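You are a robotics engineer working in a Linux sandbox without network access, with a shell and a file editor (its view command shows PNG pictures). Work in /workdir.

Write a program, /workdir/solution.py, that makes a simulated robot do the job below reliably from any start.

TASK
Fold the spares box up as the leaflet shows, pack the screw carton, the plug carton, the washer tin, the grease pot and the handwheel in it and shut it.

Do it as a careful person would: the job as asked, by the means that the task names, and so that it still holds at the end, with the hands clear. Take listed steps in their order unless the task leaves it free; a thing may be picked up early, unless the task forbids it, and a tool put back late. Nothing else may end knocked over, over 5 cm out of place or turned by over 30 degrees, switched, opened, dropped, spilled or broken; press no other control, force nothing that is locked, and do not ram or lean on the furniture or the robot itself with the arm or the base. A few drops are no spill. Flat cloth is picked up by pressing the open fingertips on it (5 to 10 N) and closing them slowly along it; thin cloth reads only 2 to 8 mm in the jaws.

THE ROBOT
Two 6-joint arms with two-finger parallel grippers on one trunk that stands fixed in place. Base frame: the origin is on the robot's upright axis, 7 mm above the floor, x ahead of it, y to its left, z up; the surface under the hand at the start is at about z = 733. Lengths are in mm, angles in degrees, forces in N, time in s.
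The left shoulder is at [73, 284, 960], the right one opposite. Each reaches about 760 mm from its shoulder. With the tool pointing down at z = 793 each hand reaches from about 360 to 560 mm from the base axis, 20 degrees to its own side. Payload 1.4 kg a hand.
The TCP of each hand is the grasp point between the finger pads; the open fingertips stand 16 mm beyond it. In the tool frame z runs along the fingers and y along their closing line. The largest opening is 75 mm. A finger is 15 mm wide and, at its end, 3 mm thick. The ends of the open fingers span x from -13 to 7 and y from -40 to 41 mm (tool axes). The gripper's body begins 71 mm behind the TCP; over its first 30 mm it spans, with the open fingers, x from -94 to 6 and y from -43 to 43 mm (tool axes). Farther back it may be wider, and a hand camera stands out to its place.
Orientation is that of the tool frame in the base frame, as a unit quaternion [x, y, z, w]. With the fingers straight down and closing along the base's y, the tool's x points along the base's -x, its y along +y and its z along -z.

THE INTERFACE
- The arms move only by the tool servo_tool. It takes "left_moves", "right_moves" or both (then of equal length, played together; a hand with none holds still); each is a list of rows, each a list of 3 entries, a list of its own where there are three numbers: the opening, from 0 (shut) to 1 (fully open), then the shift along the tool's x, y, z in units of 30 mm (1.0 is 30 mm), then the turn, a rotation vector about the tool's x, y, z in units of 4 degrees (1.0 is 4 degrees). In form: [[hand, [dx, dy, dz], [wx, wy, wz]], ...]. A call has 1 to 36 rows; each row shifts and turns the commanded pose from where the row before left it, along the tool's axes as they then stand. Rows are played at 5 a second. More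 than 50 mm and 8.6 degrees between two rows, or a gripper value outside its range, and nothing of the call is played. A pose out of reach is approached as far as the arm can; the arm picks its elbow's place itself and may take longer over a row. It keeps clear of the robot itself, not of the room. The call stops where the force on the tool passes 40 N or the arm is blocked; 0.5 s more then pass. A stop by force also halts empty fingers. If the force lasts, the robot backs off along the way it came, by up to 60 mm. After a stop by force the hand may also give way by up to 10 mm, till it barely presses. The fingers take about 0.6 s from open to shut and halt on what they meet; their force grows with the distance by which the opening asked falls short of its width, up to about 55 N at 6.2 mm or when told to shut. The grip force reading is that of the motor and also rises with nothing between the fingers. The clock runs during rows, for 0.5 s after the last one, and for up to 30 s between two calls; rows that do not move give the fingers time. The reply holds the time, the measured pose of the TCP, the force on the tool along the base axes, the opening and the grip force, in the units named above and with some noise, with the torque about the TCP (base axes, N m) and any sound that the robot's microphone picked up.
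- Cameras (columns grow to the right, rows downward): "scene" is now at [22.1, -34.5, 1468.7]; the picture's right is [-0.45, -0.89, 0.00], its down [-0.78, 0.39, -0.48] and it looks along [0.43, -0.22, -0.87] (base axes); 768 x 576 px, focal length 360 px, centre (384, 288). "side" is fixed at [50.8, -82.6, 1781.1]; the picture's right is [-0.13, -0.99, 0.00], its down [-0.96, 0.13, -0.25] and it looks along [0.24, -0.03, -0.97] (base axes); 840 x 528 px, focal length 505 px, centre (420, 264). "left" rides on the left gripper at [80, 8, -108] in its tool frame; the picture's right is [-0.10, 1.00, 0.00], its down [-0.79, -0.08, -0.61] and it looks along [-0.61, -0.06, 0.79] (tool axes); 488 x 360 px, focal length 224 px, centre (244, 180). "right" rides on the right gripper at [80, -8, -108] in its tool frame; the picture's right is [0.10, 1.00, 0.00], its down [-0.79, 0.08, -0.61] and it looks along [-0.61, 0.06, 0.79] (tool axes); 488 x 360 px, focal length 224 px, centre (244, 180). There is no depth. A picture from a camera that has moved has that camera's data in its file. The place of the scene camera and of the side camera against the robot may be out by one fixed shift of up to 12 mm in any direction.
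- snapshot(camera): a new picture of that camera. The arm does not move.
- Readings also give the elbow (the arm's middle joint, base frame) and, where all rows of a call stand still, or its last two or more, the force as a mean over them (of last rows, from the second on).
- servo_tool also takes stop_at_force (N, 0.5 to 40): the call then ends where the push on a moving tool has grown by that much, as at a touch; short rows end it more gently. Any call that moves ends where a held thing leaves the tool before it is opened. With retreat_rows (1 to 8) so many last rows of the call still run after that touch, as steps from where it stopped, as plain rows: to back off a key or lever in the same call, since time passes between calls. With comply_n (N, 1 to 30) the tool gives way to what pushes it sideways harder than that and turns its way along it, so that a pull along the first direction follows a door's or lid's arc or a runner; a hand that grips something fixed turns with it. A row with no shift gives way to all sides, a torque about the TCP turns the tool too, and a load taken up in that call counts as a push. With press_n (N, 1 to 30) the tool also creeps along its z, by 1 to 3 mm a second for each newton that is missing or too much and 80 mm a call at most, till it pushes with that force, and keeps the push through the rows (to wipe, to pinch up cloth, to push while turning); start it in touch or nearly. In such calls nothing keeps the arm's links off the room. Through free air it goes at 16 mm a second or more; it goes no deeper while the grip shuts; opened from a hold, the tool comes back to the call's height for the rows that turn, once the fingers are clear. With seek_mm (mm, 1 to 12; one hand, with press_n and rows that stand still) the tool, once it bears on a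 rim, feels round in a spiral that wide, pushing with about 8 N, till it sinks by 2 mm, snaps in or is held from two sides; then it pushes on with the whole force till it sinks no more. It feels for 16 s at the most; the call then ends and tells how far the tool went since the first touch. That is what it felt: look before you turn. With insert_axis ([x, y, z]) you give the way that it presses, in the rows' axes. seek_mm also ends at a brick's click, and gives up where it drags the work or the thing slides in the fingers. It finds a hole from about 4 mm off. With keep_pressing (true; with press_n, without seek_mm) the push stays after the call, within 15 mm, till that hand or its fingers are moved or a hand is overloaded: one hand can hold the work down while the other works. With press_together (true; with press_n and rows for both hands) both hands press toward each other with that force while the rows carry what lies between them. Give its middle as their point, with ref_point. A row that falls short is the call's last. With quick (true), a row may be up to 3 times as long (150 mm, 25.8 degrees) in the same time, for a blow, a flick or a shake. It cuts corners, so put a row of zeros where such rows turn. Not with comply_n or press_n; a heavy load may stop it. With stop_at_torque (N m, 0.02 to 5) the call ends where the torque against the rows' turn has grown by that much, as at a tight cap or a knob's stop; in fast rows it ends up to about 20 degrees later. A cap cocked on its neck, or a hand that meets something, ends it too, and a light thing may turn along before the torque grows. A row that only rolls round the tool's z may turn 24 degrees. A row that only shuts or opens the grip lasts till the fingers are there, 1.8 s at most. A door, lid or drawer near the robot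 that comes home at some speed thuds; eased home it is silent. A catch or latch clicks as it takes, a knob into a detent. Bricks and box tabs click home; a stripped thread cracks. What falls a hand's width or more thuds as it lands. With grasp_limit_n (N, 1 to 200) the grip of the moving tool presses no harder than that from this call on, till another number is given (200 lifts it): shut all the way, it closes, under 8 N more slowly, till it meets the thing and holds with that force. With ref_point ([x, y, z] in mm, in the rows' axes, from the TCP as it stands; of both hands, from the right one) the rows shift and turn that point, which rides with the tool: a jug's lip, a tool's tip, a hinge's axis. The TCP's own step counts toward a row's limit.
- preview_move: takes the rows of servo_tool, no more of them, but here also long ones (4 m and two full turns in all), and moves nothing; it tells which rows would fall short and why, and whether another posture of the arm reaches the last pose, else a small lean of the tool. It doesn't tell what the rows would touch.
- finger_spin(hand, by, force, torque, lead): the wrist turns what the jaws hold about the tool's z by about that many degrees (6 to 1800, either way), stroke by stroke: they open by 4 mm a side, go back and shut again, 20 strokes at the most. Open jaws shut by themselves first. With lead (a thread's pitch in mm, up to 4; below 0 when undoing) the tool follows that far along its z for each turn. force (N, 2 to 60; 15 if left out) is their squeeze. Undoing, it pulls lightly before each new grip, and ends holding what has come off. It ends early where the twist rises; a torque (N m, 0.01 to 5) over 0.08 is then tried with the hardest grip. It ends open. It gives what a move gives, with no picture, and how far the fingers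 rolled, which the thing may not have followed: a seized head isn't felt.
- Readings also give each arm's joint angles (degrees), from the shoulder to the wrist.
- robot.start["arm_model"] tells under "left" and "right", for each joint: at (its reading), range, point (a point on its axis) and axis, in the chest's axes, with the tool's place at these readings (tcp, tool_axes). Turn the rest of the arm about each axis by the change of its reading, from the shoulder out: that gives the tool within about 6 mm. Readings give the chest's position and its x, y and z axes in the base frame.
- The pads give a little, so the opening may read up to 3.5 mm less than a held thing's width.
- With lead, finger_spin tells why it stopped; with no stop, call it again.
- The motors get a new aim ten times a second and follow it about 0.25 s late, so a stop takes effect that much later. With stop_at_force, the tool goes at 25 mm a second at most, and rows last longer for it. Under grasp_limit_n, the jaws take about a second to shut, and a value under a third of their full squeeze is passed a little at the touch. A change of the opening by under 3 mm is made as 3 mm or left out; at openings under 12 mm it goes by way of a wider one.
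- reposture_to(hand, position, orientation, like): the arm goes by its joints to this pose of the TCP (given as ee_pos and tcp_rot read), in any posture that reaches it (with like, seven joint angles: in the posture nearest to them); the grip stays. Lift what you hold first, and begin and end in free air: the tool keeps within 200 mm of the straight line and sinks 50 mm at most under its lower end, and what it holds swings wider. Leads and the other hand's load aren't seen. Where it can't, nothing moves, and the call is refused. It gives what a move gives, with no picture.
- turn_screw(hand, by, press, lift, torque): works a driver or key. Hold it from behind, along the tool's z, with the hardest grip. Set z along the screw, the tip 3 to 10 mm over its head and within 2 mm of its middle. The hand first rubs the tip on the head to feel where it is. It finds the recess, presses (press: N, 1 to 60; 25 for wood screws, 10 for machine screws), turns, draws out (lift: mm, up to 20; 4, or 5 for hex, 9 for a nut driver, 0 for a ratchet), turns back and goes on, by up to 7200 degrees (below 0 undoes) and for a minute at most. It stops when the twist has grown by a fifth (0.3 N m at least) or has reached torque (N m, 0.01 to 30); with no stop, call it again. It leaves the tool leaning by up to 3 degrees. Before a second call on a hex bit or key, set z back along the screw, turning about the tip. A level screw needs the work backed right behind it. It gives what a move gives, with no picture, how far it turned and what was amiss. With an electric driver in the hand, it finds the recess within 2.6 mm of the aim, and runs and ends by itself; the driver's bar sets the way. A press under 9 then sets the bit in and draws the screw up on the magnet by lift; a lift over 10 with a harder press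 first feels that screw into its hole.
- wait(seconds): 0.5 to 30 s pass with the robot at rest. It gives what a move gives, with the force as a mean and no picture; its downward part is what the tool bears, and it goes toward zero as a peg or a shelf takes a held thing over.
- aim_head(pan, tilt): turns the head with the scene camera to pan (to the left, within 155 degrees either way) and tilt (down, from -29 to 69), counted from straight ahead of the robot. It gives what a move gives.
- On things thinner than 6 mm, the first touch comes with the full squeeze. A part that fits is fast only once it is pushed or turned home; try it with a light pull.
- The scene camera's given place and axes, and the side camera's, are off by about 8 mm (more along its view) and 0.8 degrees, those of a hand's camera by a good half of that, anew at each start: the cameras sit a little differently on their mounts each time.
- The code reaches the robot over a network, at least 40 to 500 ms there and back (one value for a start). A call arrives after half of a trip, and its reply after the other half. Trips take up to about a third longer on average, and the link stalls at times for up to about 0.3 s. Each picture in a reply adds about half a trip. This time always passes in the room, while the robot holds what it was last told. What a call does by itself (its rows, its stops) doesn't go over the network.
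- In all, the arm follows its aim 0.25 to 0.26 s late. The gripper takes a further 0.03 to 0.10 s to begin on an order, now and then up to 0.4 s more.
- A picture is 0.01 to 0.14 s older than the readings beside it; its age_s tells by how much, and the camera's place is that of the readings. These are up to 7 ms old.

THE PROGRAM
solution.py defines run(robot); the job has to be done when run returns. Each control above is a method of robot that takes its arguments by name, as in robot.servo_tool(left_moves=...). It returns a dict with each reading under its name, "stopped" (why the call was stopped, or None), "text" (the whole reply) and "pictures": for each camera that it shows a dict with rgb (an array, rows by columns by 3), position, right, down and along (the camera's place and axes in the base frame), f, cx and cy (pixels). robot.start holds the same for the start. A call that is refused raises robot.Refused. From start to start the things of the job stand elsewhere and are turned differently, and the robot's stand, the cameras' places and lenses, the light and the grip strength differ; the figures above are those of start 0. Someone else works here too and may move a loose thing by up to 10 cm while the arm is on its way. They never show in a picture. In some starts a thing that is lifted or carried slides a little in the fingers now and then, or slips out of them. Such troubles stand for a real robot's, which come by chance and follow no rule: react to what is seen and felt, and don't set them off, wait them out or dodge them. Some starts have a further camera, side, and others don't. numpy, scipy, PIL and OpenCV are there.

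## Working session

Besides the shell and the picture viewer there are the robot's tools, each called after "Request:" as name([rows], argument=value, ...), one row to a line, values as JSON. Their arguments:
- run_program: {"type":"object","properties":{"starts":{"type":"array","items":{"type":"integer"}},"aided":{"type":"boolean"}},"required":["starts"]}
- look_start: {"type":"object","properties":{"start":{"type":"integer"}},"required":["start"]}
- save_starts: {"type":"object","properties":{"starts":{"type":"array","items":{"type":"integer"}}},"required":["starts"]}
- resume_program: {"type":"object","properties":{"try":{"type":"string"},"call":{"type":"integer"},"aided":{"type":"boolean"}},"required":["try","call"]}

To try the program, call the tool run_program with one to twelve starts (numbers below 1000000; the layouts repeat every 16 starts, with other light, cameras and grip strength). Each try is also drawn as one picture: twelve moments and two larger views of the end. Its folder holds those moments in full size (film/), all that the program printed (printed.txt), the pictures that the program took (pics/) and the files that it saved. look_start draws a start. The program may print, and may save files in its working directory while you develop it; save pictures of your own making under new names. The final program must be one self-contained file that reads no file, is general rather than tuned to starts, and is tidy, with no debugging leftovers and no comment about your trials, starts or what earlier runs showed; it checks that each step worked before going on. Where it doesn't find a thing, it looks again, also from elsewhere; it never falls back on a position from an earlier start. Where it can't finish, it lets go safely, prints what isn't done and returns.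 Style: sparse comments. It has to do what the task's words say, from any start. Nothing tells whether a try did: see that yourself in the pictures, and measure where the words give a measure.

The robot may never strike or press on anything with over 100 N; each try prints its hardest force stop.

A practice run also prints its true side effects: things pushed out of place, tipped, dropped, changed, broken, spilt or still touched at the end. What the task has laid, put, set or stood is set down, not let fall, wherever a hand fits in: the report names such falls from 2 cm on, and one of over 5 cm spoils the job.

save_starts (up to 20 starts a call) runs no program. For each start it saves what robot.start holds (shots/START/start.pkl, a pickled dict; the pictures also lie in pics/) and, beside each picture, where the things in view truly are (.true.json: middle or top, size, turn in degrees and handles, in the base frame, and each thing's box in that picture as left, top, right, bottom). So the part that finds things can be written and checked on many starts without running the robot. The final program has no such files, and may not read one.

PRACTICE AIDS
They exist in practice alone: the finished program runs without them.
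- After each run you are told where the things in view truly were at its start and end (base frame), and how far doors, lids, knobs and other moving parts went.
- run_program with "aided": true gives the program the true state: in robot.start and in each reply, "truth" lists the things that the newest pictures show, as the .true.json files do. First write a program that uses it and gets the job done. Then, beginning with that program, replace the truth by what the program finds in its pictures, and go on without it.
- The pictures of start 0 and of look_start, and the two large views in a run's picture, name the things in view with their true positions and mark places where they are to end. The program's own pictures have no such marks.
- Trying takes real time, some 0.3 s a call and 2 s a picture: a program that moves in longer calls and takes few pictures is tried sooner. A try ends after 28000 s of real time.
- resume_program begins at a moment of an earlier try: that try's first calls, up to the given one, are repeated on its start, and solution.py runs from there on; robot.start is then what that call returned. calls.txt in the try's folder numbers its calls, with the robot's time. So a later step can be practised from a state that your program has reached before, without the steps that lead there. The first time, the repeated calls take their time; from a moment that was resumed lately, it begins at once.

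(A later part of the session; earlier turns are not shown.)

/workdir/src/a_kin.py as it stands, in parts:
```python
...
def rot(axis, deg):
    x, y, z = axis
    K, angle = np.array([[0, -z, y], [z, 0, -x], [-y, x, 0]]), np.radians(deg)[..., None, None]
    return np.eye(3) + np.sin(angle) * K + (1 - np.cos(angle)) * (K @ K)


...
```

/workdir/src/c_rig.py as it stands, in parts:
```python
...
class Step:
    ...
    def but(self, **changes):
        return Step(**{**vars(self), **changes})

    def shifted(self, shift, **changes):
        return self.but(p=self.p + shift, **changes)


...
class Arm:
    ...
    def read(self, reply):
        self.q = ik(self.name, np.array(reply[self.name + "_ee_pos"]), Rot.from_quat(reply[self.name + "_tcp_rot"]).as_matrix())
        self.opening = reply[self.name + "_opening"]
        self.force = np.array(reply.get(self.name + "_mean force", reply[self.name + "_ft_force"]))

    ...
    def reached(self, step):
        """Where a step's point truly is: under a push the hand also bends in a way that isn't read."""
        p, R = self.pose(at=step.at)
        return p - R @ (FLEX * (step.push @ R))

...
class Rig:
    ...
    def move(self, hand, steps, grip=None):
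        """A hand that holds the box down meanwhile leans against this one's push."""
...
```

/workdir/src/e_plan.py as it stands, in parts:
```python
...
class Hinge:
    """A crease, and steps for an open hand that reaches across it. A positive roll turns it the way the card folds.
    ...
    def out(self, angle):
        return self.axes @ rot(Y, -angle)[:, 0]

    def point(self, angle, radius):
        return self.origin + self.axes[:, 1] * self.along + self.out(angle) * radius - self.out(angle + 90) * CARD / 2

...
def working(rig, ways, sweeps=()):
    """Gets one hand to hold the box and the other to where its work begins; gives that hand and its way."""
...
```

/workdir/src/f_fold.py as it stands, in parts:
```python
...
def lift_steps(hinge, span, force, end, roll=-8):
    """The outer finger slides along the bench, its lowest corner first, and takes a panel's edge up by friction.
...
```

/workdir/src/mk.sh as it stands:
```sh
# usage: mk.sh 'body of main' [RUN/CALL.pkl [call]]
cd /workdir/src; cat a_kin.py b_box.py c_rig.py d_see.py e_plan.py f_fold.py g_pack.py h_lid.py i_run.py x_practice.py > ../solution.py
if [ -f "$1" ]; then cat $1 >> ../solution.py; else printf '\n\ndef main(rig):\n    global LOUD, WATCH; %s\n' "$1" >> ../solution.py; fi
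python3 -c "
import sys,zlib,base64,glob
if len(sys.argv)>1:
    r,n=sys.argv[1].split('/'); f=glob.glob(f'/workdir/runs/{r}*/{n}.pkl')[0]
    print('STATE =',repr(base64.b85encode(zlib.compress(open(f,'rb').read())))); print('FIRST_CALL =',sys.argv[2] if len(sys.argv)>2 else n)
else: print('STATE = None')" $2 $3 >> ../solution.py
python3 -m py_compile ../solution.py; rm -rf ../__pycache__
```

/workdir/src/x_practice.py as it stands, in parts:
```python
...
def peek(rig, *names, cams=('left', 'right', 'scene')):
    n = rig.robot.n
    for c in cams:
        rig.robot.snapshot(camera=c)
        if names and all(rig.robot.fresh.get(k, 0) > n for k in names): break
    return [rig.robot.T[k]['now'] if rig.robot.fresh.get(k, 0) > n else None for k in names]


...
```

```bash
cd /workdir/runs; for r in $(ls -d *_start* | cut -d_ -f1 | uniq -c | awk '$1>=4{print $2}'); do echo "run $r: slips $(cat ${r}_start*/log.txt 2>/dev/null | grep -E '<(rs|ls|lf|rlw|llw)@' | grep -oE 'slip [0-9]+' | wc -l) lifts $(cat ${r}_start*/log.txt 2>/dev/null| grep -oE 'peak(4|5)[0-9],' | wc -l)"; done; for n in 13 12 5; do echo "== $n"; cut -c1-260 121_start$n/log.txt; done; cd ../src; ls old; ls old/*/ | head -50
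```

```text
run 029: slips 0 lifts 0
run 105: slips 40 lifts 19
run 121: slips 50 lifts 27
== 13
#0 
110s <ls@51> place -inf->-53 350,80,55 aside screw carton lookr 1 held lift 8.0 aside handwheel lookl 5 held lift 2.0 slid l 27 27 slid l 8 11 plan-13 r (50, 1, -9) 60,-50 peak49,1N g 0/4/4,0/-2/-2,20/17/17  peak147,11N g 0/-18/-18,-14/-17/-16,85/89/89  g -14/
362s <rs@170> place -150->-75 360,0,53 aside screw carton lookr 2 held lift 6.0 aside handwheel lookr 2 held lift 2.0 slid l 4 4 plan-32 l (0, -1, -30) -60,0 slip 10 [ 60.4   5.6 -22.8] FAILED the finger slipped off the card g 0/1/1,0/2/2,0/-2/-2  => [-2. -2.]
580s <rs@240> plan-36 l (-50, -1, -9) -60,-50 peak49,2N g 0/-1/-1,0/-1/-1,21/17/17  peak149,8N g -10/-11/-10,0/-12/-12,84/82/83  peak155,11N g -32/-34/-33,0/-32/-31,90/89/89  g -32/-34/-34,-32/-30/-30,90/89/90  => [-2. -2.] 0 rs90/90 #1 
776s <lfe@329> plan-18 r (-5, 1, 0) 55,55 peak159,1N g 78/79/79  => [-1. -2.] 0 ls86/89 lfe78/79 #2 
853s <rfe@369> plan-40 l (-5, -1, -30) -55,-165 peak159,-0N g 84/85/85  => [-2. -2.] 0 ls86/89 rfe84/85 #3 
936s <lbe@411> place -150->-50 400,60,53 DRIFT left [-0.6 -2.9  3.7 -1.3  0.2 -0.7] slid l 4 4 plan-48 r (-5, 1, -10) 55,116 peak162,-1N g 85/82/82  => [-2. -1.] 0 ls86/90 lbe85/82 #4 
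1102s <rbe@466> place -53->-34 360,60,53 slid l 1 1 plan-32 l (-5, -1, -30) -55,-55 peak160,2N g 79/77/77  => [-1. -1.] 0 rbe79/77 #5 
1223s <wt@519> plan-31 r (-20, 1, 30) 0,50 slip 20 [ 40.1   5.4 -14.4] FAILED the finger slipped off the card g 0/6/6,-0/-1/-1,-0/-6/-6  => [-3. -0.] -1 fw0/6 wt-0/-1 iw-0/-6 
1291s <wt@549> plan-37 r (-20, 1, 20) 55,0 slip 14 [ 41.2   1.6 -17.3] FAILED the finger slipped off the card g 0/6/6,-0/-4/-4,0/-3/-3  => [-3. -0.] -1 fw0/6 wt-0/-4 iw0/-3 
1352s <wt@578> plan-43 r (-20, 1, 30) 25,50 peak98,-0N peak62,0N g 51/56/56,25/12/12,2/5/5  => [-3. -1.] -1 fw51/56 wt25/12 iw2/5 ls82/88 #6 
1446s <wt@626> plan-23 r (-20, 1, 10) -0,50 plan-4 l (0, -1, -10)  plan-4 l (0, 1, 10)  plan-23 r (-20, 1, 10) -0,50 [668 STOP stopped in row 2 (right hand): the held thing left the tool; the comma] 14.6 15.0 15.9 [673 click, click] 16.9 DRIFT right [ 0.5  0.5
1574s <p@690> plan-27 r   | screw carton lookr 0 held lift 8.0 | plug carton lookr 1 held draw 163.0 lookr 1 held lift 7.0 | handwheel lookr 2 held lift 5.0 | washer tin lookl 3 held lift 6.0 | grease pot lookr 1 held draw 324.0 lookr 1 held lift 5.0 #8 
1764s <lf@786> place -150->-44 540,-100,43 slid r 8 8 plan-36 l (0, -1, 20) -25,245 peak47,-1N g 17/23/24  peak124,-5N g 68/72/70  g 68/67/68  => [-1. -1.] 0 wt79/84 lf68/68 #9 
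1974s <rlw@855> plan-37 l (15, -1, 9) -50,243 peak47,1N g 20/17/16  peak172,-2N g 90/91/91  peak166,-5N g 91/90/91  peak172,-4N g 94/92/93  g 94/92/94  => [-1. -2.] 0 wt79/84 rlw94/94 #10 
2161s <llw@948> plan-32 r (20, 1, -9) 50,243 peak46,3N g 15/14/14  peak170,-4N g 89/94/94  g 89/89/89  => [-2. -3.] 0 wt79/84 llw89/89 #11 
2286s <l@1011> plan-6 l (-40, -1, -10) 0,118 g 14/15/15  => [-2. -3.] 0 wt80/84 l14/15 #12 
2374s <bw@1048> place -105->-33 360,-40,14 slid r 4 4 plan-30 l (0, -1, -20) 0,10 g -0/19/19,16/12/13,63/64/64  g 17/19/18,16/13/13,63/65/66  => [-2. -2.] 0 wt80/84 bw17/18 l16/13 #13 
2530s <bw@1095> place -127->-9 420,-60,33 slid r 5 5 plan-7 r (0, -1, -20) -0,139 lag [-2.  3. -0.] lag [-2.  4. -1.] lag [-1.  3. -1.] lag [-1.  3. -1.] g 17/84/84,16/97/97,85/89/89  g 88/86/86,95/96/96,85/89/89  => [-3. -1.] -1 wt80/84 bw88/86 l95/96 lf85/89
END <end@1163> 
== 12
#0 
105s <ls@49> plan-14 r (50, 1, -9) 60,-50 peak49,1N g 0/0/-1,0/4/4,18/15/15  peak150,11N g -30/-27/-27,0/-28/-28,89/90/90  g -30/-32/-31,-31/-30/-29,89/90/90  => [15. -5.] -1 ls89/90 
245s <rs@116> place -49->-41 360,20,55 slid l 5 5 plan-45 l (50, -1, -30) -60,50 slip 25 [ 41.2  -1.3 -22.9] FAILED the finger slipped off the card g 0/2/1,0/2/2,7/7/7  => [14. -5.] 0 rs7/7 
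353s <rs@159> place -49->-43 360,-20,34 slid l 1 1 plan-45 l (0, -1, -30) 0,-50 peak49,1N g 0/-0/-1,0/-0/-0,24/23/23  peak151,10N g -33/-32/-32,-33/-29/-30,89/87/88  g -33/-32/-32,-33/-35/-35,89/88/89  => [13. -6.] 0 rs89/89 #1 
569s <lfe@238> plan-20 r (-5, 1, -10) 55,55 peak162,0N g 82/83/83  => [13. -5.] -1 lfe82/83 #2 
647s <rfe@278> place -150->-42 360,0,43 slid l 5 5 plan-40 l (-5, -1, -30) -55,-165 peak161,-0N g 79/80/80  => [13. -5.] 0 rfe79/80 #3 
767s <lbe@331> place -150->-46 420,20,42 slid l 3 3 plan-43 r (-5, 1, -10) 55,116 slip 0 [19.3  3.9 11.2] FAILED the finger slipped off the card g -12/-12/-12  => [14. -5.] -1 lbe-12/-12 
903s <lbe@377> plan-43 r (-5, 1, -10) 55,116 peak158,-0N g 86/83/83  => [13. -5.] -1 lbe86/83 #4 
980s <rbe@417> place -150->-36 340,-20,41 slid l 2 2 plan-33 l (-5, -1, -30) -55,-55 peak163,0N g 82/79/79  => [13. -5.] 0 rbe82/79 #5 
1119s <wt@471> plan-32 r (20, 1, 9) -0,50 peak98,-1N peak65,-2N g 51/53/53,26/15/16,2/-0/2  => [11. -3.] 0 wt26/16 iw2/2 rs84/90 #6 
1223s <wt@518> plan-19 r (20, 1, 0) 25,50 plan-4 l (0, -1, -10)  plan-5 l (0, 1, 10)  plan-18 r (20, 1, 0) 25,50 [559 STOP stopped in row 2 (right hand): the held thing left the tool; the comma] [561 STOP stopped in row 2 (right hand): the held thing left the 
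1357s <p@583> plan-33 r   | screw carton lookr 2 held lift 5.0 | washer tin lookr 2 held lift 6.0 | grease pot lookr 3 held lift 3.0 | handwheel lookr 1 held draw 277.0 lookr 6 held lift 3.0 | plug carton lookr 5 held draw 243.0 lookr 4 held lift 5.0 #8 
1544s <lf@677> place -150->-41 480,-120,41 slid r 4 4 plan-40 l (-25, -1, 20) -0,245 peak47,-1N g 17/12/12  peak125,-3N g 63/61/62  peak129,-4N g 68/66/67  g 68/65/66  => [14. -5.] 0 wt80/84 lf68/66 rbe82/79 #9 
1789s <rlw@762> plan-44 l (15, -1, -30) -50,208 slip 15 [ 51.6  -4.  -19.5] FAILED the finger slipped off the card g 5/4/4  => [14. -5.] 0 wt80/84 rlw5/4 rbe82/79 
1863s <rlw@792> plan-43 l (-20, -1, 9) -50,208 peak52,1N g 24/24/25  peak171,-3N g 92/90/91  peak170,-4N g 96/100/98  g 96/94/95  => [14. -5.] 0 wt80/84 lfe90/86 rlw96/95 #10 
2024s <llw@868> place -57->-26 560,-140,52 slid r 10 10 plan-22 r (20, 1, -9) 50,208 peak50,1N g 16/14/15  peak169,-3N g 88/94/94  g 88/90/90  => [14. -5.] 0 llw88/90 lfe90/86 #11 
2197s <l@941> plan-6 l (-40, -1, 0) 0,118 g 12/11/11  => [13. -4.] 0 l12/11 lfe90/86 #12 
2282s <bw@978> place -104->-24 400,-140,3 slid r 2 2 plan-19 l (0, -1, -30) 0,10 g -0/19/19,12/10/10,64/73/72  g 17/13/14,15/19/19,64/64/63  => [13. -5.] 0 wt80/84 bw17/14 l15/19 lfe90/85 #13 
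2435s <bw@1025> plan-11 r (0, -1, -30) -0,139 lag [-1.  3.  2.] lag [0. 5. 4.] lag [1. 3. 3.] lag [1. 1. 2.] g 17/85/85,92/96/96,88/89/89  g 90/88/89,92/94/94,88/89/89  => [12. -4.] 0 wt80/84 bw90/89 l92/94 lfe90/85 lbe90/85 rfe90/86 rbe90/80 
END <end@1071> 
== 5
#0 
93s <rs@50> plan-26 l (0, -1, -20) -60,-0 slip 18 [ 47.7 -13.7 -20.9] FAILED the finger slipped off the card g -0/1/1,0/2/1,2/2/3  => [-6.  7.] 0 rs2/3 
148s <rs@76> plan-33 l (50, -1, 20) -60,50 peak47,1N g -0/-1/-1,0/-1/-1,21/17/19  peak149,7N g -9/-4/-4,-10/-9/-9,84/83/84  peak152,8N g -13/-12/-13,-13/-13/-13,87/87/88  [153 LEAFLET 3] g -13/-14/-14,-13/-14/-13,87/87/88  => [-6.  6.] 0 rs87/88 
302s <ls@157> plan-43 r (50, -1, 20) 60,-50 peak57,0N g 0/2/2,0/4/4,22/18/17  peak149,8N g 0/-7/-7,-7/-9/-9,83/83/82  peak157,10N g 0/-14/-14,-16/-19/-20,87/93/93  g -16/-15/-14,-16/-16/-16,87/86/87  => [-6.  6.] 0 ls87/87 #1 
491s <lfe@245> place -53->-21 360,180,60 slid l 6 6 plan-20 r (-15, 1, -10) 55,55 peak160,1N g 82/82/82  => [-7.  5.] 1 lfe82/82 #2 
601s <rfe@297> plan-33 l (-5, -1, -10) -55,-165 peak158,-0N g 5/3/4  => [-6.  6.] 0 rfe5/4 
684s <rfe@338> plan-23 l (-5, -1, 0) -55,-165 peak162,1N g 81/82/82  => [-7.  6.] 1 rfe81/82 #3 
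765s <lbe@378> place -150->-61 480,140,64 aside washer tin lookl 4 held lift 10.0 slid l 1 1 plan-36 r (-5, -1, -10) 55,116 peak159,0N g 80/77/77  => [-7.  6.] 0 lbe80/77 #4 
969s <rbe@444> plan-28 l (-5, -1, -20) -55,116 peak157,1N g 81/78/78  => [-6.  6.] 1 rbe81/78 #5 
1050s <wt@486> place -150->-37 380,200,44 slid l 3 3 plan-31 r (-20, 1, 30) 25,50 peak98,-1N peak64,0N g 51/48/48,24/23/23,1/7/7  => [-7.  6.] 0 wt24/23 iw1/7 ls84/87 rs83/89 #6 
1189s <wt@544> plan-34 l (0, -1, 0) -25,50 plan-4 l (0, -1, -10)  plan-4 l (0, 1, 10)  plan-34 l (0, -1, 0) -25,50 2.8 2.8 3.0 3.5 2.5 2.5 3.2 6.5 2.2 2.5 2.8 3.0 2.2 2.5 3.0 4.0 g 64/70/70,24/14/15,1/2/2  => [-7.  5.] 1 fw64/70 wt24/15 iw1/2 ls70/90 rs70/89 
1375s <wt@617> plan-26 l (20, 1, 10) -25,50 plan-6 l (0, -1, -10)  plan-5 r (0, -1, 0)  plan-25 l (-20, 1, 0) -0,50 15.5 15.8 16.2 16.5 [673 click, click] 19.2 19.8 20.2 20.8 g 90/92/93,84/84/84,95/96/96  => [-6.  4.] 1 fw90/93 wt84/84 iw95/96 #7 
1528s <p@692> place -150->-44 340,100,53 slid l 4 4 plan-37 r   | washer tin lookr 1 held lift 4.0 | handwheel lookr 12 [727 STOP stopped in row 2 (right hand): the force on the tool passed its limit ] [] FAILED the arms were stopped: stopped in row 2 (right h
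1746s <lf@808> place -inf->-55 500,-40,43 slid r 4 4 plan-46 l (-55, -1, 20) 25,245 slip 31 [ 26.    8.2 -17. ] FAILED the finger slipped off the card g 10/9/9  => [-5.  6.] 0 lf10/9 
1915s <lf@851> place -59->-54 560,80,63 plan-59 l (-55, -1, 20) 25,245 peak45,-1N g 24/22/23  peak128,-4N g 67/63/65  peak130,-4N g 71/69/69  g 71/66/67  => [-5.  6.] 0 lf71/67 #9 
2110s <rlw@924> plan-31 l (-20, -1, 9) -50,208 slip 24 [ 48.5  -9.  -35.5] FAILED the finger slipped off the card g 6/56/56  => [-4.  6.] 0 rlw6/56 
2174s <rlw@955> plan-36 l (-20, -1, 9) -50,208 peak166,-11N g 6/12/11  peak52,1N g 23/21/23  peak176,-4N g 90/91/91  g 90/88/90  => [-5.  5.] 0 rlw90/90 #10 
2326s <llw@1035> place -150->-51 580,-60,33 slid r 5 5 plan-56 r (-15, 1, -20) 50,275 slip 25 [ 13.   -1.4 -31.6] FAILED the finger slipped off the card g 45/42/44  => [-5.  5.] 0 llw45/44 
2448s <llw@1078> place -54->-54 580,-60,33 plan-54 r (20, 1, -9) 50,243 peak168,-3N g 85/93/93  g 85/100/100  => [-5.  6.] 0 llw85/100 #11 
2544s <l@1121> plan-7 l (0, -1, 0) -0,118 g 11/13/13  => [-5.  5.] 1 l11/13 lf71/66 llw85/100 #12 
2619s <bw@1158> place -110->-15 480,0,14 slid r 4 4 plan-9 l (0, -1, -20) 0,10 g 15/14/14,15/16/17,65/64/65  g 15/14/14,15/16/17,65/64/65  => [-6.  5.] 1 bw15/14 l15/17 llw85/99 lfe90/86 #13 
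2746s <bw@1205> place -150->-16 460,-20,53 slid r 5 5 plan-12 r (0, -1, -10) 0,139 DRIFT right [-0.3  0.9 -3.1  2.3 -0.6 -0.1] lag [-4.  5.  2.] lag [-6.  4.  2.] lag [-5.  2.  4.] lag [-5.  1.  3.] g 15/42/43,49/54/52,66/49/49  g 47/42/42,49/54/53,66/64/65  =
2930s <bw@1278> plan-10 r (-30, -1, -20) 0,139 lag [-4.  2. -0.] lag [-11.  12.  13.] lag [-23.  23.  31.] FAILED the lid does not come down GLOST [0, 0, 0, 0, 36, 0, 11, 0] [190, 35, 42, 32, 20, 28, 13] g 47/42/43,49/55/54,65/67/67  g 48/42/42,49/55/54,65/62/
3041s <bw@1311> place -150->-15 500,-60,36 slid r 5 5 plan-19 r (-30, -1, -30) 0,139 lag [-3.  3. -1.] lag [-4. 16. 14.] lag [ 2. 24. 29.] FAILED the lid does not come down [1344 thud, thud, thud] GLOST [0, 0, 0, 0, 0, 0, 0, 0] [30, 33, 51, 33, 17, 23, 23] g 4
a_kin.py
b_box.py
c_rig.py
d_see.py
e_job.py
e_plan.py
f_fold.py
f_pack.py
g_lid.py
g_pack.py
h_lid.py
i_run.py
old_job.py
r105
r112
r121
x1.py
x10.py
x11.py
x12.py
x13.py
x2.py
x3.py
x4.py
x5.py
x6.py
x7.py
x7a.py
x7b.py
x7c.py
x8.py
x9.py
x_lib.py
x_practice.py
old/r105/:
a_kin.py
b_box.py
c_rig.py
d_see.py
e_plan.py
f_fold.py
g_pack.py
h_lid.py
i_run.py
x_practice.py

old/r112/:
a_kin.py
b_box.py
c_rig.py
d_see.py
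e_plan.py
f_fold.py
g_pack.py
h_lid.py
i_run.py
x_practice.py

old/r121/:
a_kin.py
b_box.py
c_rig.py
d_see.py
e_plan.py
f_fold.py
g_pack.py
h_lid.py
i_run.py
x_practice.py
```

```bash
cd /workdir/src; mkdir -p ../exp; cat > ../exp/e1.py <<'E'


def note(rig, hand, hinge, name, step, tag=''):
    arm = rig.arms[hand]; a = peek(rig, name, cams=(hand, 'scene'))[0]; arm.read(rig.robot.last) if hand + '_ee_pos' in rig.robot.last else None
    x, y, z = (arm.reached(step) - hinge.origin) @ hinge.axes
    print(f"{tag} t{rig.robot.last.get('t', 0):.1f} a={a} x{x:.1f} y{y:.1f} z{z:.1f} rel{z - np.sin(np.radians(a or 0)) * 49:.1f} F{(arm.force @ hinge.axes).round()}")


def main(rig):
    name = 'right side'; span, force = 49, 6.5
    with working(rig, partial(upturn_ways, name), [{name: 60}, {name: 90}]) as (hand, way):
        hinge = Hinge(rig.box, name, way); s = lift_steps(hinge, span, force, 48); print(way)
        rig.move(hand, s[:3]); note(rig, hand, hinge, name, s[2], 'bench')
        rig.move(hand, s[3:4]); note(rig, hand, hinge, name, s[3], 'lean')
        rig.move(hand, s[4:5]); note(rig, hand, hinge, name, s[4], 'up')
        for k in range(6):
            rig.move(hand, [s[4].but(hold=2)]); note(rig, hand, hinge, name, s[4])
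        rig.move(hand, [s[1].shifted(15 * Z), s[1], s[2], s[3]]); note(rig, hand, hinge, name, s[3], 'lean')
        for st in s[9:13]:
            rig.move(hand, [st]); note(rig, hand, hinge, name, st)
        rig.move(hand, [s[0]])
E
sh mk.sh ../exp/e1.py 121_start4/49
```

```text
(no output)
```

Request:
resume_program(try="121_start4", call=49, aided=true)

```text
start 4: the program ran to its end; ended at 151 s after 42 calls; force stops 0; side effects: none; picture: runs/122_start4/film.png
truly, at the start (base frame, mm): spares box middle [277.0, 114.0, 735.0], turned 50.0 degrees; screw carton middle [582.0, 98.0, 744.0], turned -172.0 degrees; spares box inside top [276.0, 115.0, 736.0], turned 50.0 degrees; plug carton middle [528.0, -80.0, 744.0], turned 152.0 degrees; washer tin middle [643.0, -9.0, 743.0], turned -101.0 degrees; grease pot middle [614.0, -111.0, 745.0], turned -165.0 degrees; handwheel middle [527.0, -187.0, 745.0], turned -127.0 degrees; spares box back wall middle [188.0, 188.0, 735.0], turned to -0.0 degrees (shut 90.0, open 0.0); spares box left front ear middle [287.0, -58.0, 735.0], turned to -0.0 degrees (shut 90.0, open 0.0); spares box left side middle [197.0, 16.0, 735.0], turned to 0.0 degrees (shut 90.0, open 0.0); spares box front wall middle [367.0, 39.0, 735.0], turned to -0.0 degrees (shut 90.0, open 0.0); spares box right side middle [358.0, 211.0, 735.0], turned to 0.0 degrees (shut 90.0, open 0.0); spares box wall top middle [388.0, 21.0, 735.0], turned to -0.0 degrees (shut 90.0, open 0.0); spares box right back ear middle [269.0, 284.0, 735.0], turned to 0.0 degrees (shut 90.0, open 0.0); spares box inner wall middle [409.0, 4.0, 735.0], turned to 0.0 degrees (shut 90.0, open 0.0); spares box right front ear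 middle [448.0, 135.0, 735.0], turned to -0.0 degrees (shut 90.0, open 0.0)
truly, at the end (base frame, mm): spares box middle [277.0, 114.0, 735.0], turned 50.0 degrees; screw carton middle [582.0, 98.0, 744.0], turned -172.0 degrees; spares box inside top [276.0, 115.0, 736.0], turned 50.0 degrees; plug carton middle [528.0, -80.0, 744.0], turned 152.0 degrees; washer tin middle [643.0, -9.0, 743.0], turned -101.0 degrees; grease pot middle [614.0, -111.0, 745.0], turned -165.0 degrees; handwheel middle [527.0, -187.0, 745.0], turned -127.0 degrees; spares box left front ear middle [287.0, -58.0, 735.0], turned to 0.0 degrees (shut 90.0, open 0.0); spares box left side middle [197.0, 17.0, 735.0], turned to 0.0 degrees (shut 90.0, open 0.0); spares box front wall middle [367.0, 40.0, 735.0], turned to 0.0 degrees (shut 90.0, open 0.0); spares box wall top middle [388.0, 22.0, 735.0], turned to -0.0 degrees (shut 90.0, open 0.0); spares box inner wall middle [409.0, 4.0, 735.0], turned to -0.0 degrees (shut 90.0, open 0.0); leaflet middle [423.0, 368.0, 880.0], turned -41.0 degrees; spares box left back ear middle [108.0, 91.0, 735.0], turned to 0.0 degrees (shut 90.0, open 0.0); spares box right back ear middle [269.0, 285.0, 735.0], turned to 0.0 degrees (shut 90.0, open 0.0); spares box back wall middle [188.0, 188.0, 735.0], turned to -0.0 degrees (shut 90.0, open 0.0)
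truly, parts that move: spares box back wall turns from 90 (shut) to 0 (open) degrees: -0 at the start, -0 to -0 on the way, -0 at the end; spares box left front ear turns from 90 (shut) to 0 (open) degrees: -0 at the start, -0 to -0 on the way, 0 at the end; spares box left side turns from 90 (shut) to 0 (open) degrees: 0 at the start, 0 to 0 on the way, 0 at the end; spares box front wall turns from 90 (shut) to 0 (open) degrees: -0 at the start, -0 to -0 on the way, 0 at the end; spares box right side turns from 90 (shut) to 0 (open) degrees: 0 at the start, 0 to 9 on the way, 0.1 at the end; spares box wall top turns from 90 (shut) to 0 (open) degrees: -0 at the start, -0 to -0 on the way, -0 at the end; spares box right back ear turns from 90 (shut) to 0 (open) degrees: 0 at the start, 0 to 0 on the way, 0 at the end; spares box inner wall turns from 90 (shut) to 0 (open) degrees: 0 at the start, 0 to 0 on the way, -0 at the end
(-50, -1, 20)
bench t0.0 a=-0.0 x57.4 y-48.6 z-1.3 rel-1.3 F[-0.  1.  6.]
lean t0.0 a=-0.0 x48.4 y-49.3 z-1.5 rel-1.5 F[13. -4.  4.]
up t0.0 a=4.2 x48.6 y-49.9 z2.8 rel-0.8 F[13. -0. -2.]
 t0.0 a=4.2 x48.6 y-49.9 z2.8 rel-0.8 F[13. -1. -2.]
 t0.0 a=4.2 x48.6 y-49.9 z2.8 rel-0.8 F[13. -1. -2.]
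 t0.0 a=4.2 x48.6 y-49.9 z2.8 rel-0.8 F[13. -1. -2.]
 t0.0 a=4.2 x48.6 y-49.9 z2.8 rel-0.8 F[12. -1. -2.]
 t0.0 a=4.2 x48.5 y-49.8 z2.8 rel-0.8 F[12. -1. -3.]
 t0.0 a=4.2 x48.5 y-49.8 z2.8 rel-0.8 F[12. -1. -2.]
lean t0.0 a=0.2 x48.5 y-53.0 z-1.5 rel-1.7 F[13. -3.  4.]
 t0.0 a=1.4 x48.6 y-53.3 z0.1 rel-1.1 F[12. -2. -1.]
 t0.0 a=9.0 x48.7 y-53.3 z6.9 rel-0.8 F[11. -3. -2.]
 t0.0 a=0.1 x-5.3 y-38.8 z17.7 rel17.6 F[-0. -3. -0.]
 t0.0 a=0.1 x-13.5 y-33.7 z22.2 rel22.1 F[ 0. -4. -0.]
```

```bash
cd /workdir/src; cat > ../exp/e1.py <<'E'


def note(rig, hand, hinge, name, step, tag=''):
    arm = rig.arms[hand]; a = peek(rig, name, cams=(hand, 'scene'))[0]
    x, y, z = (arm.reached(step) - hinge.origin) @ hinge.axes
    print(f"{tag} a={a} x{x:.1f} y{y:.1f} z{z:.1f} rel{z - np.sin(np.radians(a or 0)) * 49:.1f} F{(arm.force @ hinge.axes).round()}")


def main(rig):
    name = NAME; span, force = 49, 6.5
    with working(rig, partial(upturn_ways, name), [{name: 60}, {name: 90}]) as (hand, way):
        print(way); s = np.sign(way[2]); hinge = Hinge(rig.box, name, (*way[:2], 16 * s))
        def edge(angle, pitch, yaw, corner, lean=0.0, lift=0.0, roll=-8, **more):
            step = hinge.step(hinge.point(angle, span), roll, 55, push=lift * Z - lean * hinge.out(0), speed=20, **more)
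            R = rot(Z, -s * yaw) @ Hinge(rig.box, name, (*way[:2], s * pitch)).step(step.p, roll, 55).R
            return step.but(R=R, at=step.at * (corner, 1, 1))
        beside = edge(0, 0, -6, -1).shifted(9 * hinge.out(0), speed=30)
        rig.move(hand, [beside.shifted(60 * Z), beside, beside.but(push=-5 * Z, hold=1)])
        for tag, st in (('lean', edge(0, 0, -6, -1, 14, -3, hold=2)), ('up', edge(7, 0, -6, -1, 14, 3, hold=1)), ('pitch', edge(7, 16, -6, -1, 14, 3)), ('yaw', edge(7, 16, 10, -1, 14, 3))):
            rig.move(hand, [st]); note(rig, hand, hinge, name, st, tag)
        for angle in (12, 18, 24, 30, 36, 42, 48):
            st = edge(angle, 16, 10, -1, 12.75 * np.interp(angle, (24, 38), (1, 0.45)), force * np.interp(angle, (0, 14, 24, 38), (0, 0.55, 0.35, 0.1)))
            rig.move(hand, [st]); note(rig, hand, hinge, name, st)
        rig.move(hand, [beside.shifted(60 * Z)])
NAME = 'right side'
E
sh mk.sh ../exp/e1.py 121_start4/49
```

```text
(no output)
```

Request:
resume_program(try="121_start4", call=49, aided=true)

```text
start 4: the program ran to its end; ended at 147 s after 37 calls; force stops 0; side effects: none; picture: runs/123_start4/film.png
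truly, at the start (base frame, mm): spares box middle [277.0, 114.0, 735.0], turned 50.0 degrees; screw carton middle [582.0, 98.0, 744.0], turned -172.0 degrees; spares box inside top [276.0, 115.0, 736.0], turned 50.0 degrees; plug carton middle [528.0, -80.0, 744.0], turned 152.0 degrees; washer tin middle [643.0, -9.0, 743.0], turned -101.0 degrees; grease pot middle [614.0, -111.0, 745.0], turned -165.0 degrees; handwheel middle [527.0, -187.0, 745.0], turned -127.0 degrees; spares box back wall middle [188.0, 188.0, 735.0], turned to -0.0 degrees (shut 90.0, open 0.0); spares box left front ear middle [287.0, -58.0, 735.0], turned to -0.0 degrees (shut 90.0, open 0.0); spares box left side middle [197.0, 16.0, 735.0], turned to 0.0 degrees (shut 90.0, open 0.0); spares box front wall middle [367.0, 39.0, 735.0], turned to -0.0 degrees (shut 90.0, open 0.0); spares box right side middle [358.0, 211.0, 735.0], turned to 0.0 degrees (shut 90.0, open 0.0); spares box wall top middle [388.0, 21.0, 735.0], turned to -0.0 degrees (shut 90.0, open 0.0); spares box right back ear middle [269.0, 284.0, 735.0], turned to 0.0 degrees (shut 90.0, open 0.0); spares box inner wall middle [409.0, 4.0, 735.0], turned to 0.0 degrees (shut 90.0, open 0.0); spares box right front ear middle [448.0, 135.0, 735.0], turned to -0.0 degrees (shut 90.0, open 0.0)
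truly, at the end (base frame, mm): spares box middle [278.0, 114.0, 735.0], turned 50.0 degrees; screw carton middle [582.0, 98.0, 744.0], turned -172.0 degrees; spares box inside top [276.0, 116.0, 736.0], turned 50.0 degrees; plug carton middle [528.0, -80.0, 744.0], turned 152.0 degrees; washer tin middle [643.0, -9.0, 743.0], turned -101.0 degrees; grease pot middle [614.0, -111.0, 745.0], turned -165.0 degrees; handwheel middle [527.0, -187.0, 745.0], turned -127.0 degrees; spares box left front ear middle [288.0, -58.0, 735.0], turned to 0.0 degrees (shut 90.0, open 0.0); spares box left side middle [197.0, 17.0, 735.0], turned to 0.0 degrees (shut 90.0, open 0.0); spares box front wall middle [367.0, 40.0, 735.0], turned to 0.0 degrees (shut 90.0, open 0.0); spares box wall top middle [389.0, 22.0, 735.0], turned to -0.0 degrees (shut 90.0, open 0.0); spares box inner wall middle [410.0, 5.0, 735.0], turned to -0.0 degrees (shut 90.0, open 0.0); leaflet middle [423.0, 368.0, 880.0], turned -41.0 degrees; spares box left back ear middle [108.0, 91.0, 735.0], turned to 0.0 degrees (shut 90.0, open 0.0); spares box right back ear middle [269.0, 285.0, 735.0], turned to 0.0 degrees (shut 90.0, open 0.0); spares box back wall middle [188.0, 189.0, 735.0], turned to -0.0 degrees (shut 90.0, open 0.0)
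truly, parts that move: spares box back wall turns from 90 (shut) to 0 (open) degrees: -0 at the start, -0 to -0 on the way, -0 at the end; spares box left front ear turns from 90 (shut) to 0 (open) degrees: -0 at the start, -0 to -0 on the way, 0 at the end; spares box left side turns from 90 (shut) to 0 (open) degrees: 0 at the start, 0 to 0 on the way, 0 at the end; spares box front wall turns from 90 (shut) to 0 (open) degrees: -0 at the start, -0 to -0 on the way, 0 at the end; spares box right side turns from 90 (shut) to 0 (open) degrees: 0 at the start, 0 to 3.3 on the way, 0.1 at the end; spares box wall top turns from 90 (shut) to 0 (open) degrees: -0 at the start, -0 to -0 on the way, -0 at the end; spares box right back ear turns from 90 (shut) to 0 (open) degrees: 0 at the start, 0 to 0 on the way, 0 at the end; spares box inner wall turns from 90 (shut) to 0 (open) degrees: 0 at the start, 0 to 0 on the way, -0 at the end
(-50, -1, 20)
lean a=-0.0 x47.4 y-50.4 z-1.4 rel-1.4 F[14. -2.  4.]
up a=3.3 x47.6 y-50.1 z2.0 rel-0.8 F[14.  0. -2.]
pitch a=0.1 x-17.1 y-30.8 z17.2 rel17.2 F[-1.  5.  1.]
yaw a=0.1 x-15.4 y-31.2 z10.6 rel10.6 F[ 0. -2. -1.]
 a=0.1 x-12.3 y-30.6 z14.2 rel14.1 F[ 1. -1. -1.]
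 a=0.1 x-12.2 y-31.8 z19.1 rel19.0 F[-0. -2. -2.]
 a=0.1 x-12.4 y-32.8 z22.6 rel22.5 F[ 2. -4. -0.]
 a=0.1 x-5.4 y-33.3 z25.2 rel25.1 F[-0. -1. -1.]
 a=0.1 x4.3 y-37.1 z27.2 rel27.2 F[0. 1. 0.]
 a=0.1 x5.9 y-40.0 z29.9 rel29.8 F[-1.  0.  0.]
 a=0.1 x4.3 y-41.2 z32.7 rel32.6 F[-0. -1. -1.]
```

```bash
cd /workdir/runs; ls 123_start4/pics | grep png | head -20; cat 123_start4/calls.txt | cut -c1-150 | sed -n 55,80p
```

```text
065_scene.png
068_scene.png
070_right.png
075_scene.png
077_left.png
081_left.png
083_left.png
085_left.png
087_left.png
089_left.png
092_left.png
094_left.png
096_left.png
098_left.png
100_left.png
102_left.png
55 114.5 s servo_tool
56 116.9 s servo_tool
57 118.0 s wait
58 118.1 s snapshot
59 119.3 s wait
60 119.4 s snapshot
61 124.2 s servo_tool
62 126.0 s servo_tool
63 126.1 s snapshot
64 127.3 s servo_tool
65 127.4 s snapshot
66 129.0 s servo_tool
67 129.1 s snapshot
68 130.6 s servo_tool
69 130.6 s snapshot
70 131.7 s servo_tool
71 131.8 s snapshot
72 132.8 s servo_tool
73 132.9 s snapshot
74 133.9 s servo_tool
75 134.0 s snapshot
76 135.2 s servo_tool
77 135.3 s snapshot
78 136.3 s servo_tool
79 136.6 s snapshot
80 137.6 s servo_tool
```

```bash
cd /workdir/runs; python3 ../dev/mont.py /workdir/v/a.png 3 1.2 123_start4/pics/081_left.png 123_start4/pics/083_left.png 123_start4/pics/085_left.png; cat ../dev/mont.py; ls 123_start4/film
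```

```text
import sys, numpy as np
from PIL import Image, ImageDraw
# usage: mont.py out cols scale [rot] files...
out=sys.argv[1]; cols=int(sys.argv[2]); sc=float(sys.argv[3]); fs=sys.argv[4:]
rot=False; crop=None
if fs[0]=='rot': rot=True; fs=fs[1:]
if fs[0].startswith('crop'): crop=tuple(map(int,fs[0][4:].split(','))); fs=fs[1:]
ims=[]
for f in fs:
    im=Image.open(f).convert('RGB')
    if crop: im=im.crop(crop)
    if rot: im=im.rotate(180)
    im=im.resize((int(im.width*sc),int(im.height*sc)),Image.LANCZOS)
    ImageDraw.Draw(im).text((3,3),f.split('/')[-1],fill=(255,255,0))
    ims.append(im)
w=max(i.width for i in ims);h=max(i.height for i in ims)
M=Image.new('RGB',(w*cols,h*((len(ims)+cols-1)//cols)))
for k,i in enumerate(ims): M.paste(i,(w*(k%cols),h*(k//cols)))
M.save(out)
00_104s.png
01_104s.png
02_104s.png
03_109s.png
04_117s.png
05_118s.png
06_118s.png
07_126s.png
08_133s.png
09_141s.png
10_141s.png
11_147s.png
```

View /workdir/v/a.png

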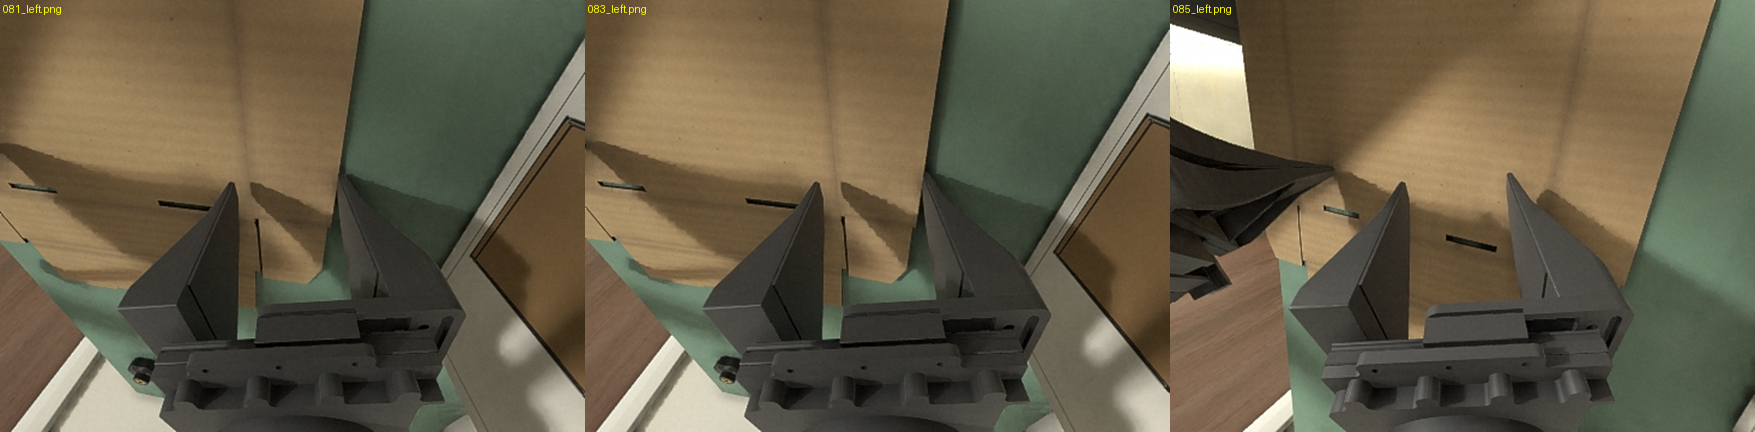

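```bash
cd /workdir/src; cat > ../exp/e1.py <<'E'


def main(rig):
    name = NAME; span, force = 49, 6.5
    with working(rig, partial(upturn_ways, name), [{name: 60}, {name: 90}]) as (hand, way):
        print(way); s = np.sign(way[2]); hinge = Hinge(rig.box, name, (*way[:2], 16 * s)); arm = rig.arms[hand]
        def edge(angle, pitch, yaw, roll, lean=0.0, lift=0.0, **more):
            step = hinge.step(hinge.point(angle, span), roll, 55, push=lift * Z - lean * hinge.out(0), speed=20, **more)
            R = rot(Z, -s * yaw) @ Hinge(rig.box, name, (*way[:2], s * pitch)).step(step.p, roll, 55).R
            return step.but(R=R)
        for lean, *att in CASES:
            beside = edge(0, *att).shifted(9 * hinge.out(0), speed=30); st = edge(0, *att, lean, -3, hold=2)
            rig.move(hand, [beside.shifted(20 * Z, speed=60), beside, beside.but(push=-5 * Z, hold=1), st])
            p0 = (arm.reached(st) - hinge.origin) @ hinge.axes; out = []
            for angle in np.arange(0, 22, 2.):
                st = edge(angle, *att, lean); rig.move(hand, [st])
                d = (arm.reached(st) - hinge.origin) @ hinge.axes - p0
                if d[0] < -6: out.append('SLIP'); break
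                out.append(f'{angle:.0f}:{d[1]:.1f},{d[2]:.1f}'); F = (arm.force @ hinge.axes).round()
                if d[2] > 10: out.append(str(peek(rig, name, cams=(hand,)))); rig.move(hand, [edge(3, *att, lean / 2)]); break
            print(lean, att, p0.round(1), *out[-4:], F)
        rig.move(hand, [beside.shifted(60 * Z)])
NAME = 'right side'
CASES = [(6, 20, 11, -8), (9, 20, 11, -8), (12, 20, 11, -8), (6, 0, 0, -8), (9, 0, 0, -8), (6, 0, 0, 0), (9, 0, 0, 0), (6, 20, 0, 0), (9, 20, 0, 0), (6, 20, 25, 0), (6, 20, 11, -16), (6, -15, -11, -8)]
E
sh mk.sh ../exp/e1.py 121_start4/49
```

```text
(no output)
```

Request:
resume_program(try="121_start4", call=49, aided=true)

```text
start 4: the program ran to its end; ended at 265 s after 139 calls; force stops 0; side effects: none; picture: runs/124_start4/film.png
truly, at the start (base frame, mm): spares box middle [277.0, 114.0, 735.0], turned 50.0 degrees; screw carton middle [582.0, 98.0, 744.0], turned -172.0 degrees; spares box inside top [276.0, 115.0, 736.0], turned 50.0 degrees; plug carton middle [528.0, -80.0, 744.0], turned 152.0 degrees; washer tin middle [643.0, -9.0, 743.0], turned -101.0 degrees; grease pot middle [614.0, -111.0, 745.0], turned -165.0 degrees; handwheel middle [527.0, -187.0, 745.0], turned -127.0 degrees; spares box back wall middle [188.0, 188.0, 735.0], turned to -0.0 degrees (shut 90.0, open 0.0); spares box left front ear middle [287.0, -58.0, 735.0], turned to -0.0 degrees (shut 90.0, open 0.0); spares box left side middle [197.0, 16.0, 735.0], turned to 0.0 degrees (shut 90.0, open 0.0); spares box front wall middle [367.0, 39.0, 735.0], turned to -0.0 degrees (shut 90.0, open 0.0); spares box right side middle [358.0, 211.0, 735.0], turned to 0.0 degrees (shut 90.0, open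 0.0); spares box wall top middle [388.0, 21.0, 735.0], turned to -0.0 degrees (shut 90.0, open 0.0); spares box right back ear middle [269.0, 284.0, 735.0], turned to 0.0 degrees (shut 90.0, open 0.0); spares box inner wall middle [409.0, 4.0, 735.0], turned to 0.0 degrees (shut 90.0, open 0.0); spares box right front ear middle [448.0, 135.0, 735.0], turned to -0.0 degrees (shut 90.0, open 0.0)
truly, at the end (base frame, mm): spares box middle [277.0, 114.0, 735.0], turned 50.0 degrees; screw carton middle [582.0, 98.0, 744.0], turned -172.0 degrees; spares box inside top [276.0, 115.0, 736.0], turned 50.0 degrees; plug carton middle [528.0, -80.0, 744.0], turned 152.0 degrees; washer tin middle [643.0, -9.0, 743.0], turned -101.0 degrees; grease pot middle [614.0, -111.0, 745.0], turned -165.0 degrees; handwheel middle [527.0, -187.0, 745.0], turned -127.0 degrees; spares box left front ear middle [288.0, -58.0, 735.0], turned to 0.0 degrees (shut 90.0, open 0.0); spares box left side middle [197.0, 17.0, 735.0], turned to 0.0 degrees (shut 90.0, open 0.0); spares box front wall middle [367.0, 40.0, 735.0], turned to 0.0 degrees (shut 90.0, open 0.0); spares box wall top middle [388.0, 23.0, 735.0], turned to -0.0 degrees (shut 90.0, open 0.0); spares box inner wall middle [410.0, 5.0, 735.0], turned to -0.0 degrees (shut 90.0, open 0.0); leaflet middle [423.0, 368.0, 880.0], turned -41.0 degrees; spares box left back ear middle [108.0, 91.0, 735.0], turned to 0.0 degrees (shut 90.0, open 0.0); spares box right back ear middle [269.0, 285.0, 735.0], turned to 0.0 degrees (shut 90.0, open 0.0); spares box back wall middle [188.0, 189.0, 735.0], turned to -0.0 degrees (shut 90.0, open 0.0)
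truly, parts that move: spares box back wall turns from 90 (shut) to 0 (open) degrees: -0 at the start, -0 to -0 on the way, -0 at the end; spares box left front ear turns from 90 (shut) to 0 (open) degrees: -0 at the start, -0 to -0 on the way, 0 at the end; spares box left side turns from 90 (shut) to 0 (open) degrees: 0 at the start, 0 to 0 on the way, 0 at the end; spares box front wall turns from 90 (shut) to 0 (open) degrees: -0 at the start, -0 to -0 on the way, 0 at the end; spares box right side turns from 90 (shut) to 0 (open) degrees: 0 at the start, 0 to 10 on the way, 0.2 at the end; spares box wall top turns from 90 (shut) to 0 (open) degrees: -0 at the start, -0 to -0 on the way, -0 at the end; spares box right back ear turns from 90 (shut) to 0 (open) degrees: 0 at the start, 0 to 0 on the way, 0 at the end; spares box inner wall turns from 90 (shut) to 0 (open) degrees: 0 at the start, 0 to 0 on the way, -0 at the end
(-50, -1, 20)
6 [20, 11, -8] [ 48.1 -48.6  -1.1] 14:-0.3,3.0 16:-0.3,4.8 18:-0.2,5.2 20:-0.4,6.7 [ 6. -1. -2.]
9 [20, 11, -8] [ 48.2 -51.5  -1.2] 14:-0.4,4.1 16:-0.4,4.1 18:-0.3,5.9 20:-0.5,7.5 [ 9. -3. -2.]
12 [20, 11, -8] [ 48.3 -53.7  -1.5] 14:-0.2,4.5 16:-0.2,5.2 18:-0.3,6.1 20:-0.2,7.1 [12. -3. -3.]
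6 [0, 0, -8] [ 47.2 -49.7  -1.3] 14:0.0,5.0 16:0.1,6.4 18:0.1,7.6 20:0.1,8.3 [ 7.  0. -3.]
9 [0, 0, -8] [ 47.  -50.6  -1.4] 14:0.1,5.9 16:0.1,6.5 18:0.3,7.8 20:0.2,9.2 [ 9.  1. -3.]
6 [0, 0, 0] [ 47.  -51.5  -0.1] 4:0.3,0.8 6:0.4,1.2 8:0.5,1.2 SLIP [ 6. -0. -2.]
9 [0, 0, 0] [ 47.2 -50.   -0.6] 12:0.1,3.5 14:0.2,5.1 16:-0.1,6.5 SLIP [10. -2. -4.]
6 [20, 0, 0] [ 47.6 -50.7   0.1] 4:0.4,1.1 6:0.2,1.6 8:1.3,2.2 SLIP [ 7.  0. -1.]
9 [20, 0, 0] [ 47.9 -49.2  -0.2] 12:-0.2,2.6 14:-0.2,3.5 16:-0.0,4.1 SLIP [ 9. -1. -2.]
6 [20, 25, 0] [ 48.7 -49.9   0.5] 0:-0.2,0.9 2:-0.3,1.1 4:0.1,1.4 SLIP [ 7. -3. -1.]
6 [20, 11, -16] [ 48.2 -52.2  -0.9] 14:0.1,3.2 16:0.0,3.4 18:-0.1,4.3 20:-0.1,5.1 [ 7. -0. -2.]
6 [-15, -11, -8] [ 49.3 -51.1   1.3] 14:1.1,4.6 16:1.0,6.4 18:1.0,7.8 SLIP [ 6. -0. -4.]
```

```bash
cd /workdir/src; sed -i 's/np.arange(0, 22, 2.)/np.arange(6, 44, 2.5)/; s/^CASES.*/CASES = [(5, 20, 11, -8), (5, 20, 11, -8), (8, 20, 11, -8), (5, 20, 11, -16), (8, 20, 11, -16), (5, 20, 25, -24), (5, 20, 11, -24), (5, 0, 0, -8), (5, 0, 0, -16), (5, 0, 0, -24), (5, 0, 0, -4), (5, 0, 0, 6), (11, 20, 11, -8), (14, 20, 11, -8)]/; s/d\[2\] > 10/d[2] > 12/' ../exp/e1.py; sh mk.sh ../exp/e1.py 121_start4/49
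```

```text
(no output)
```

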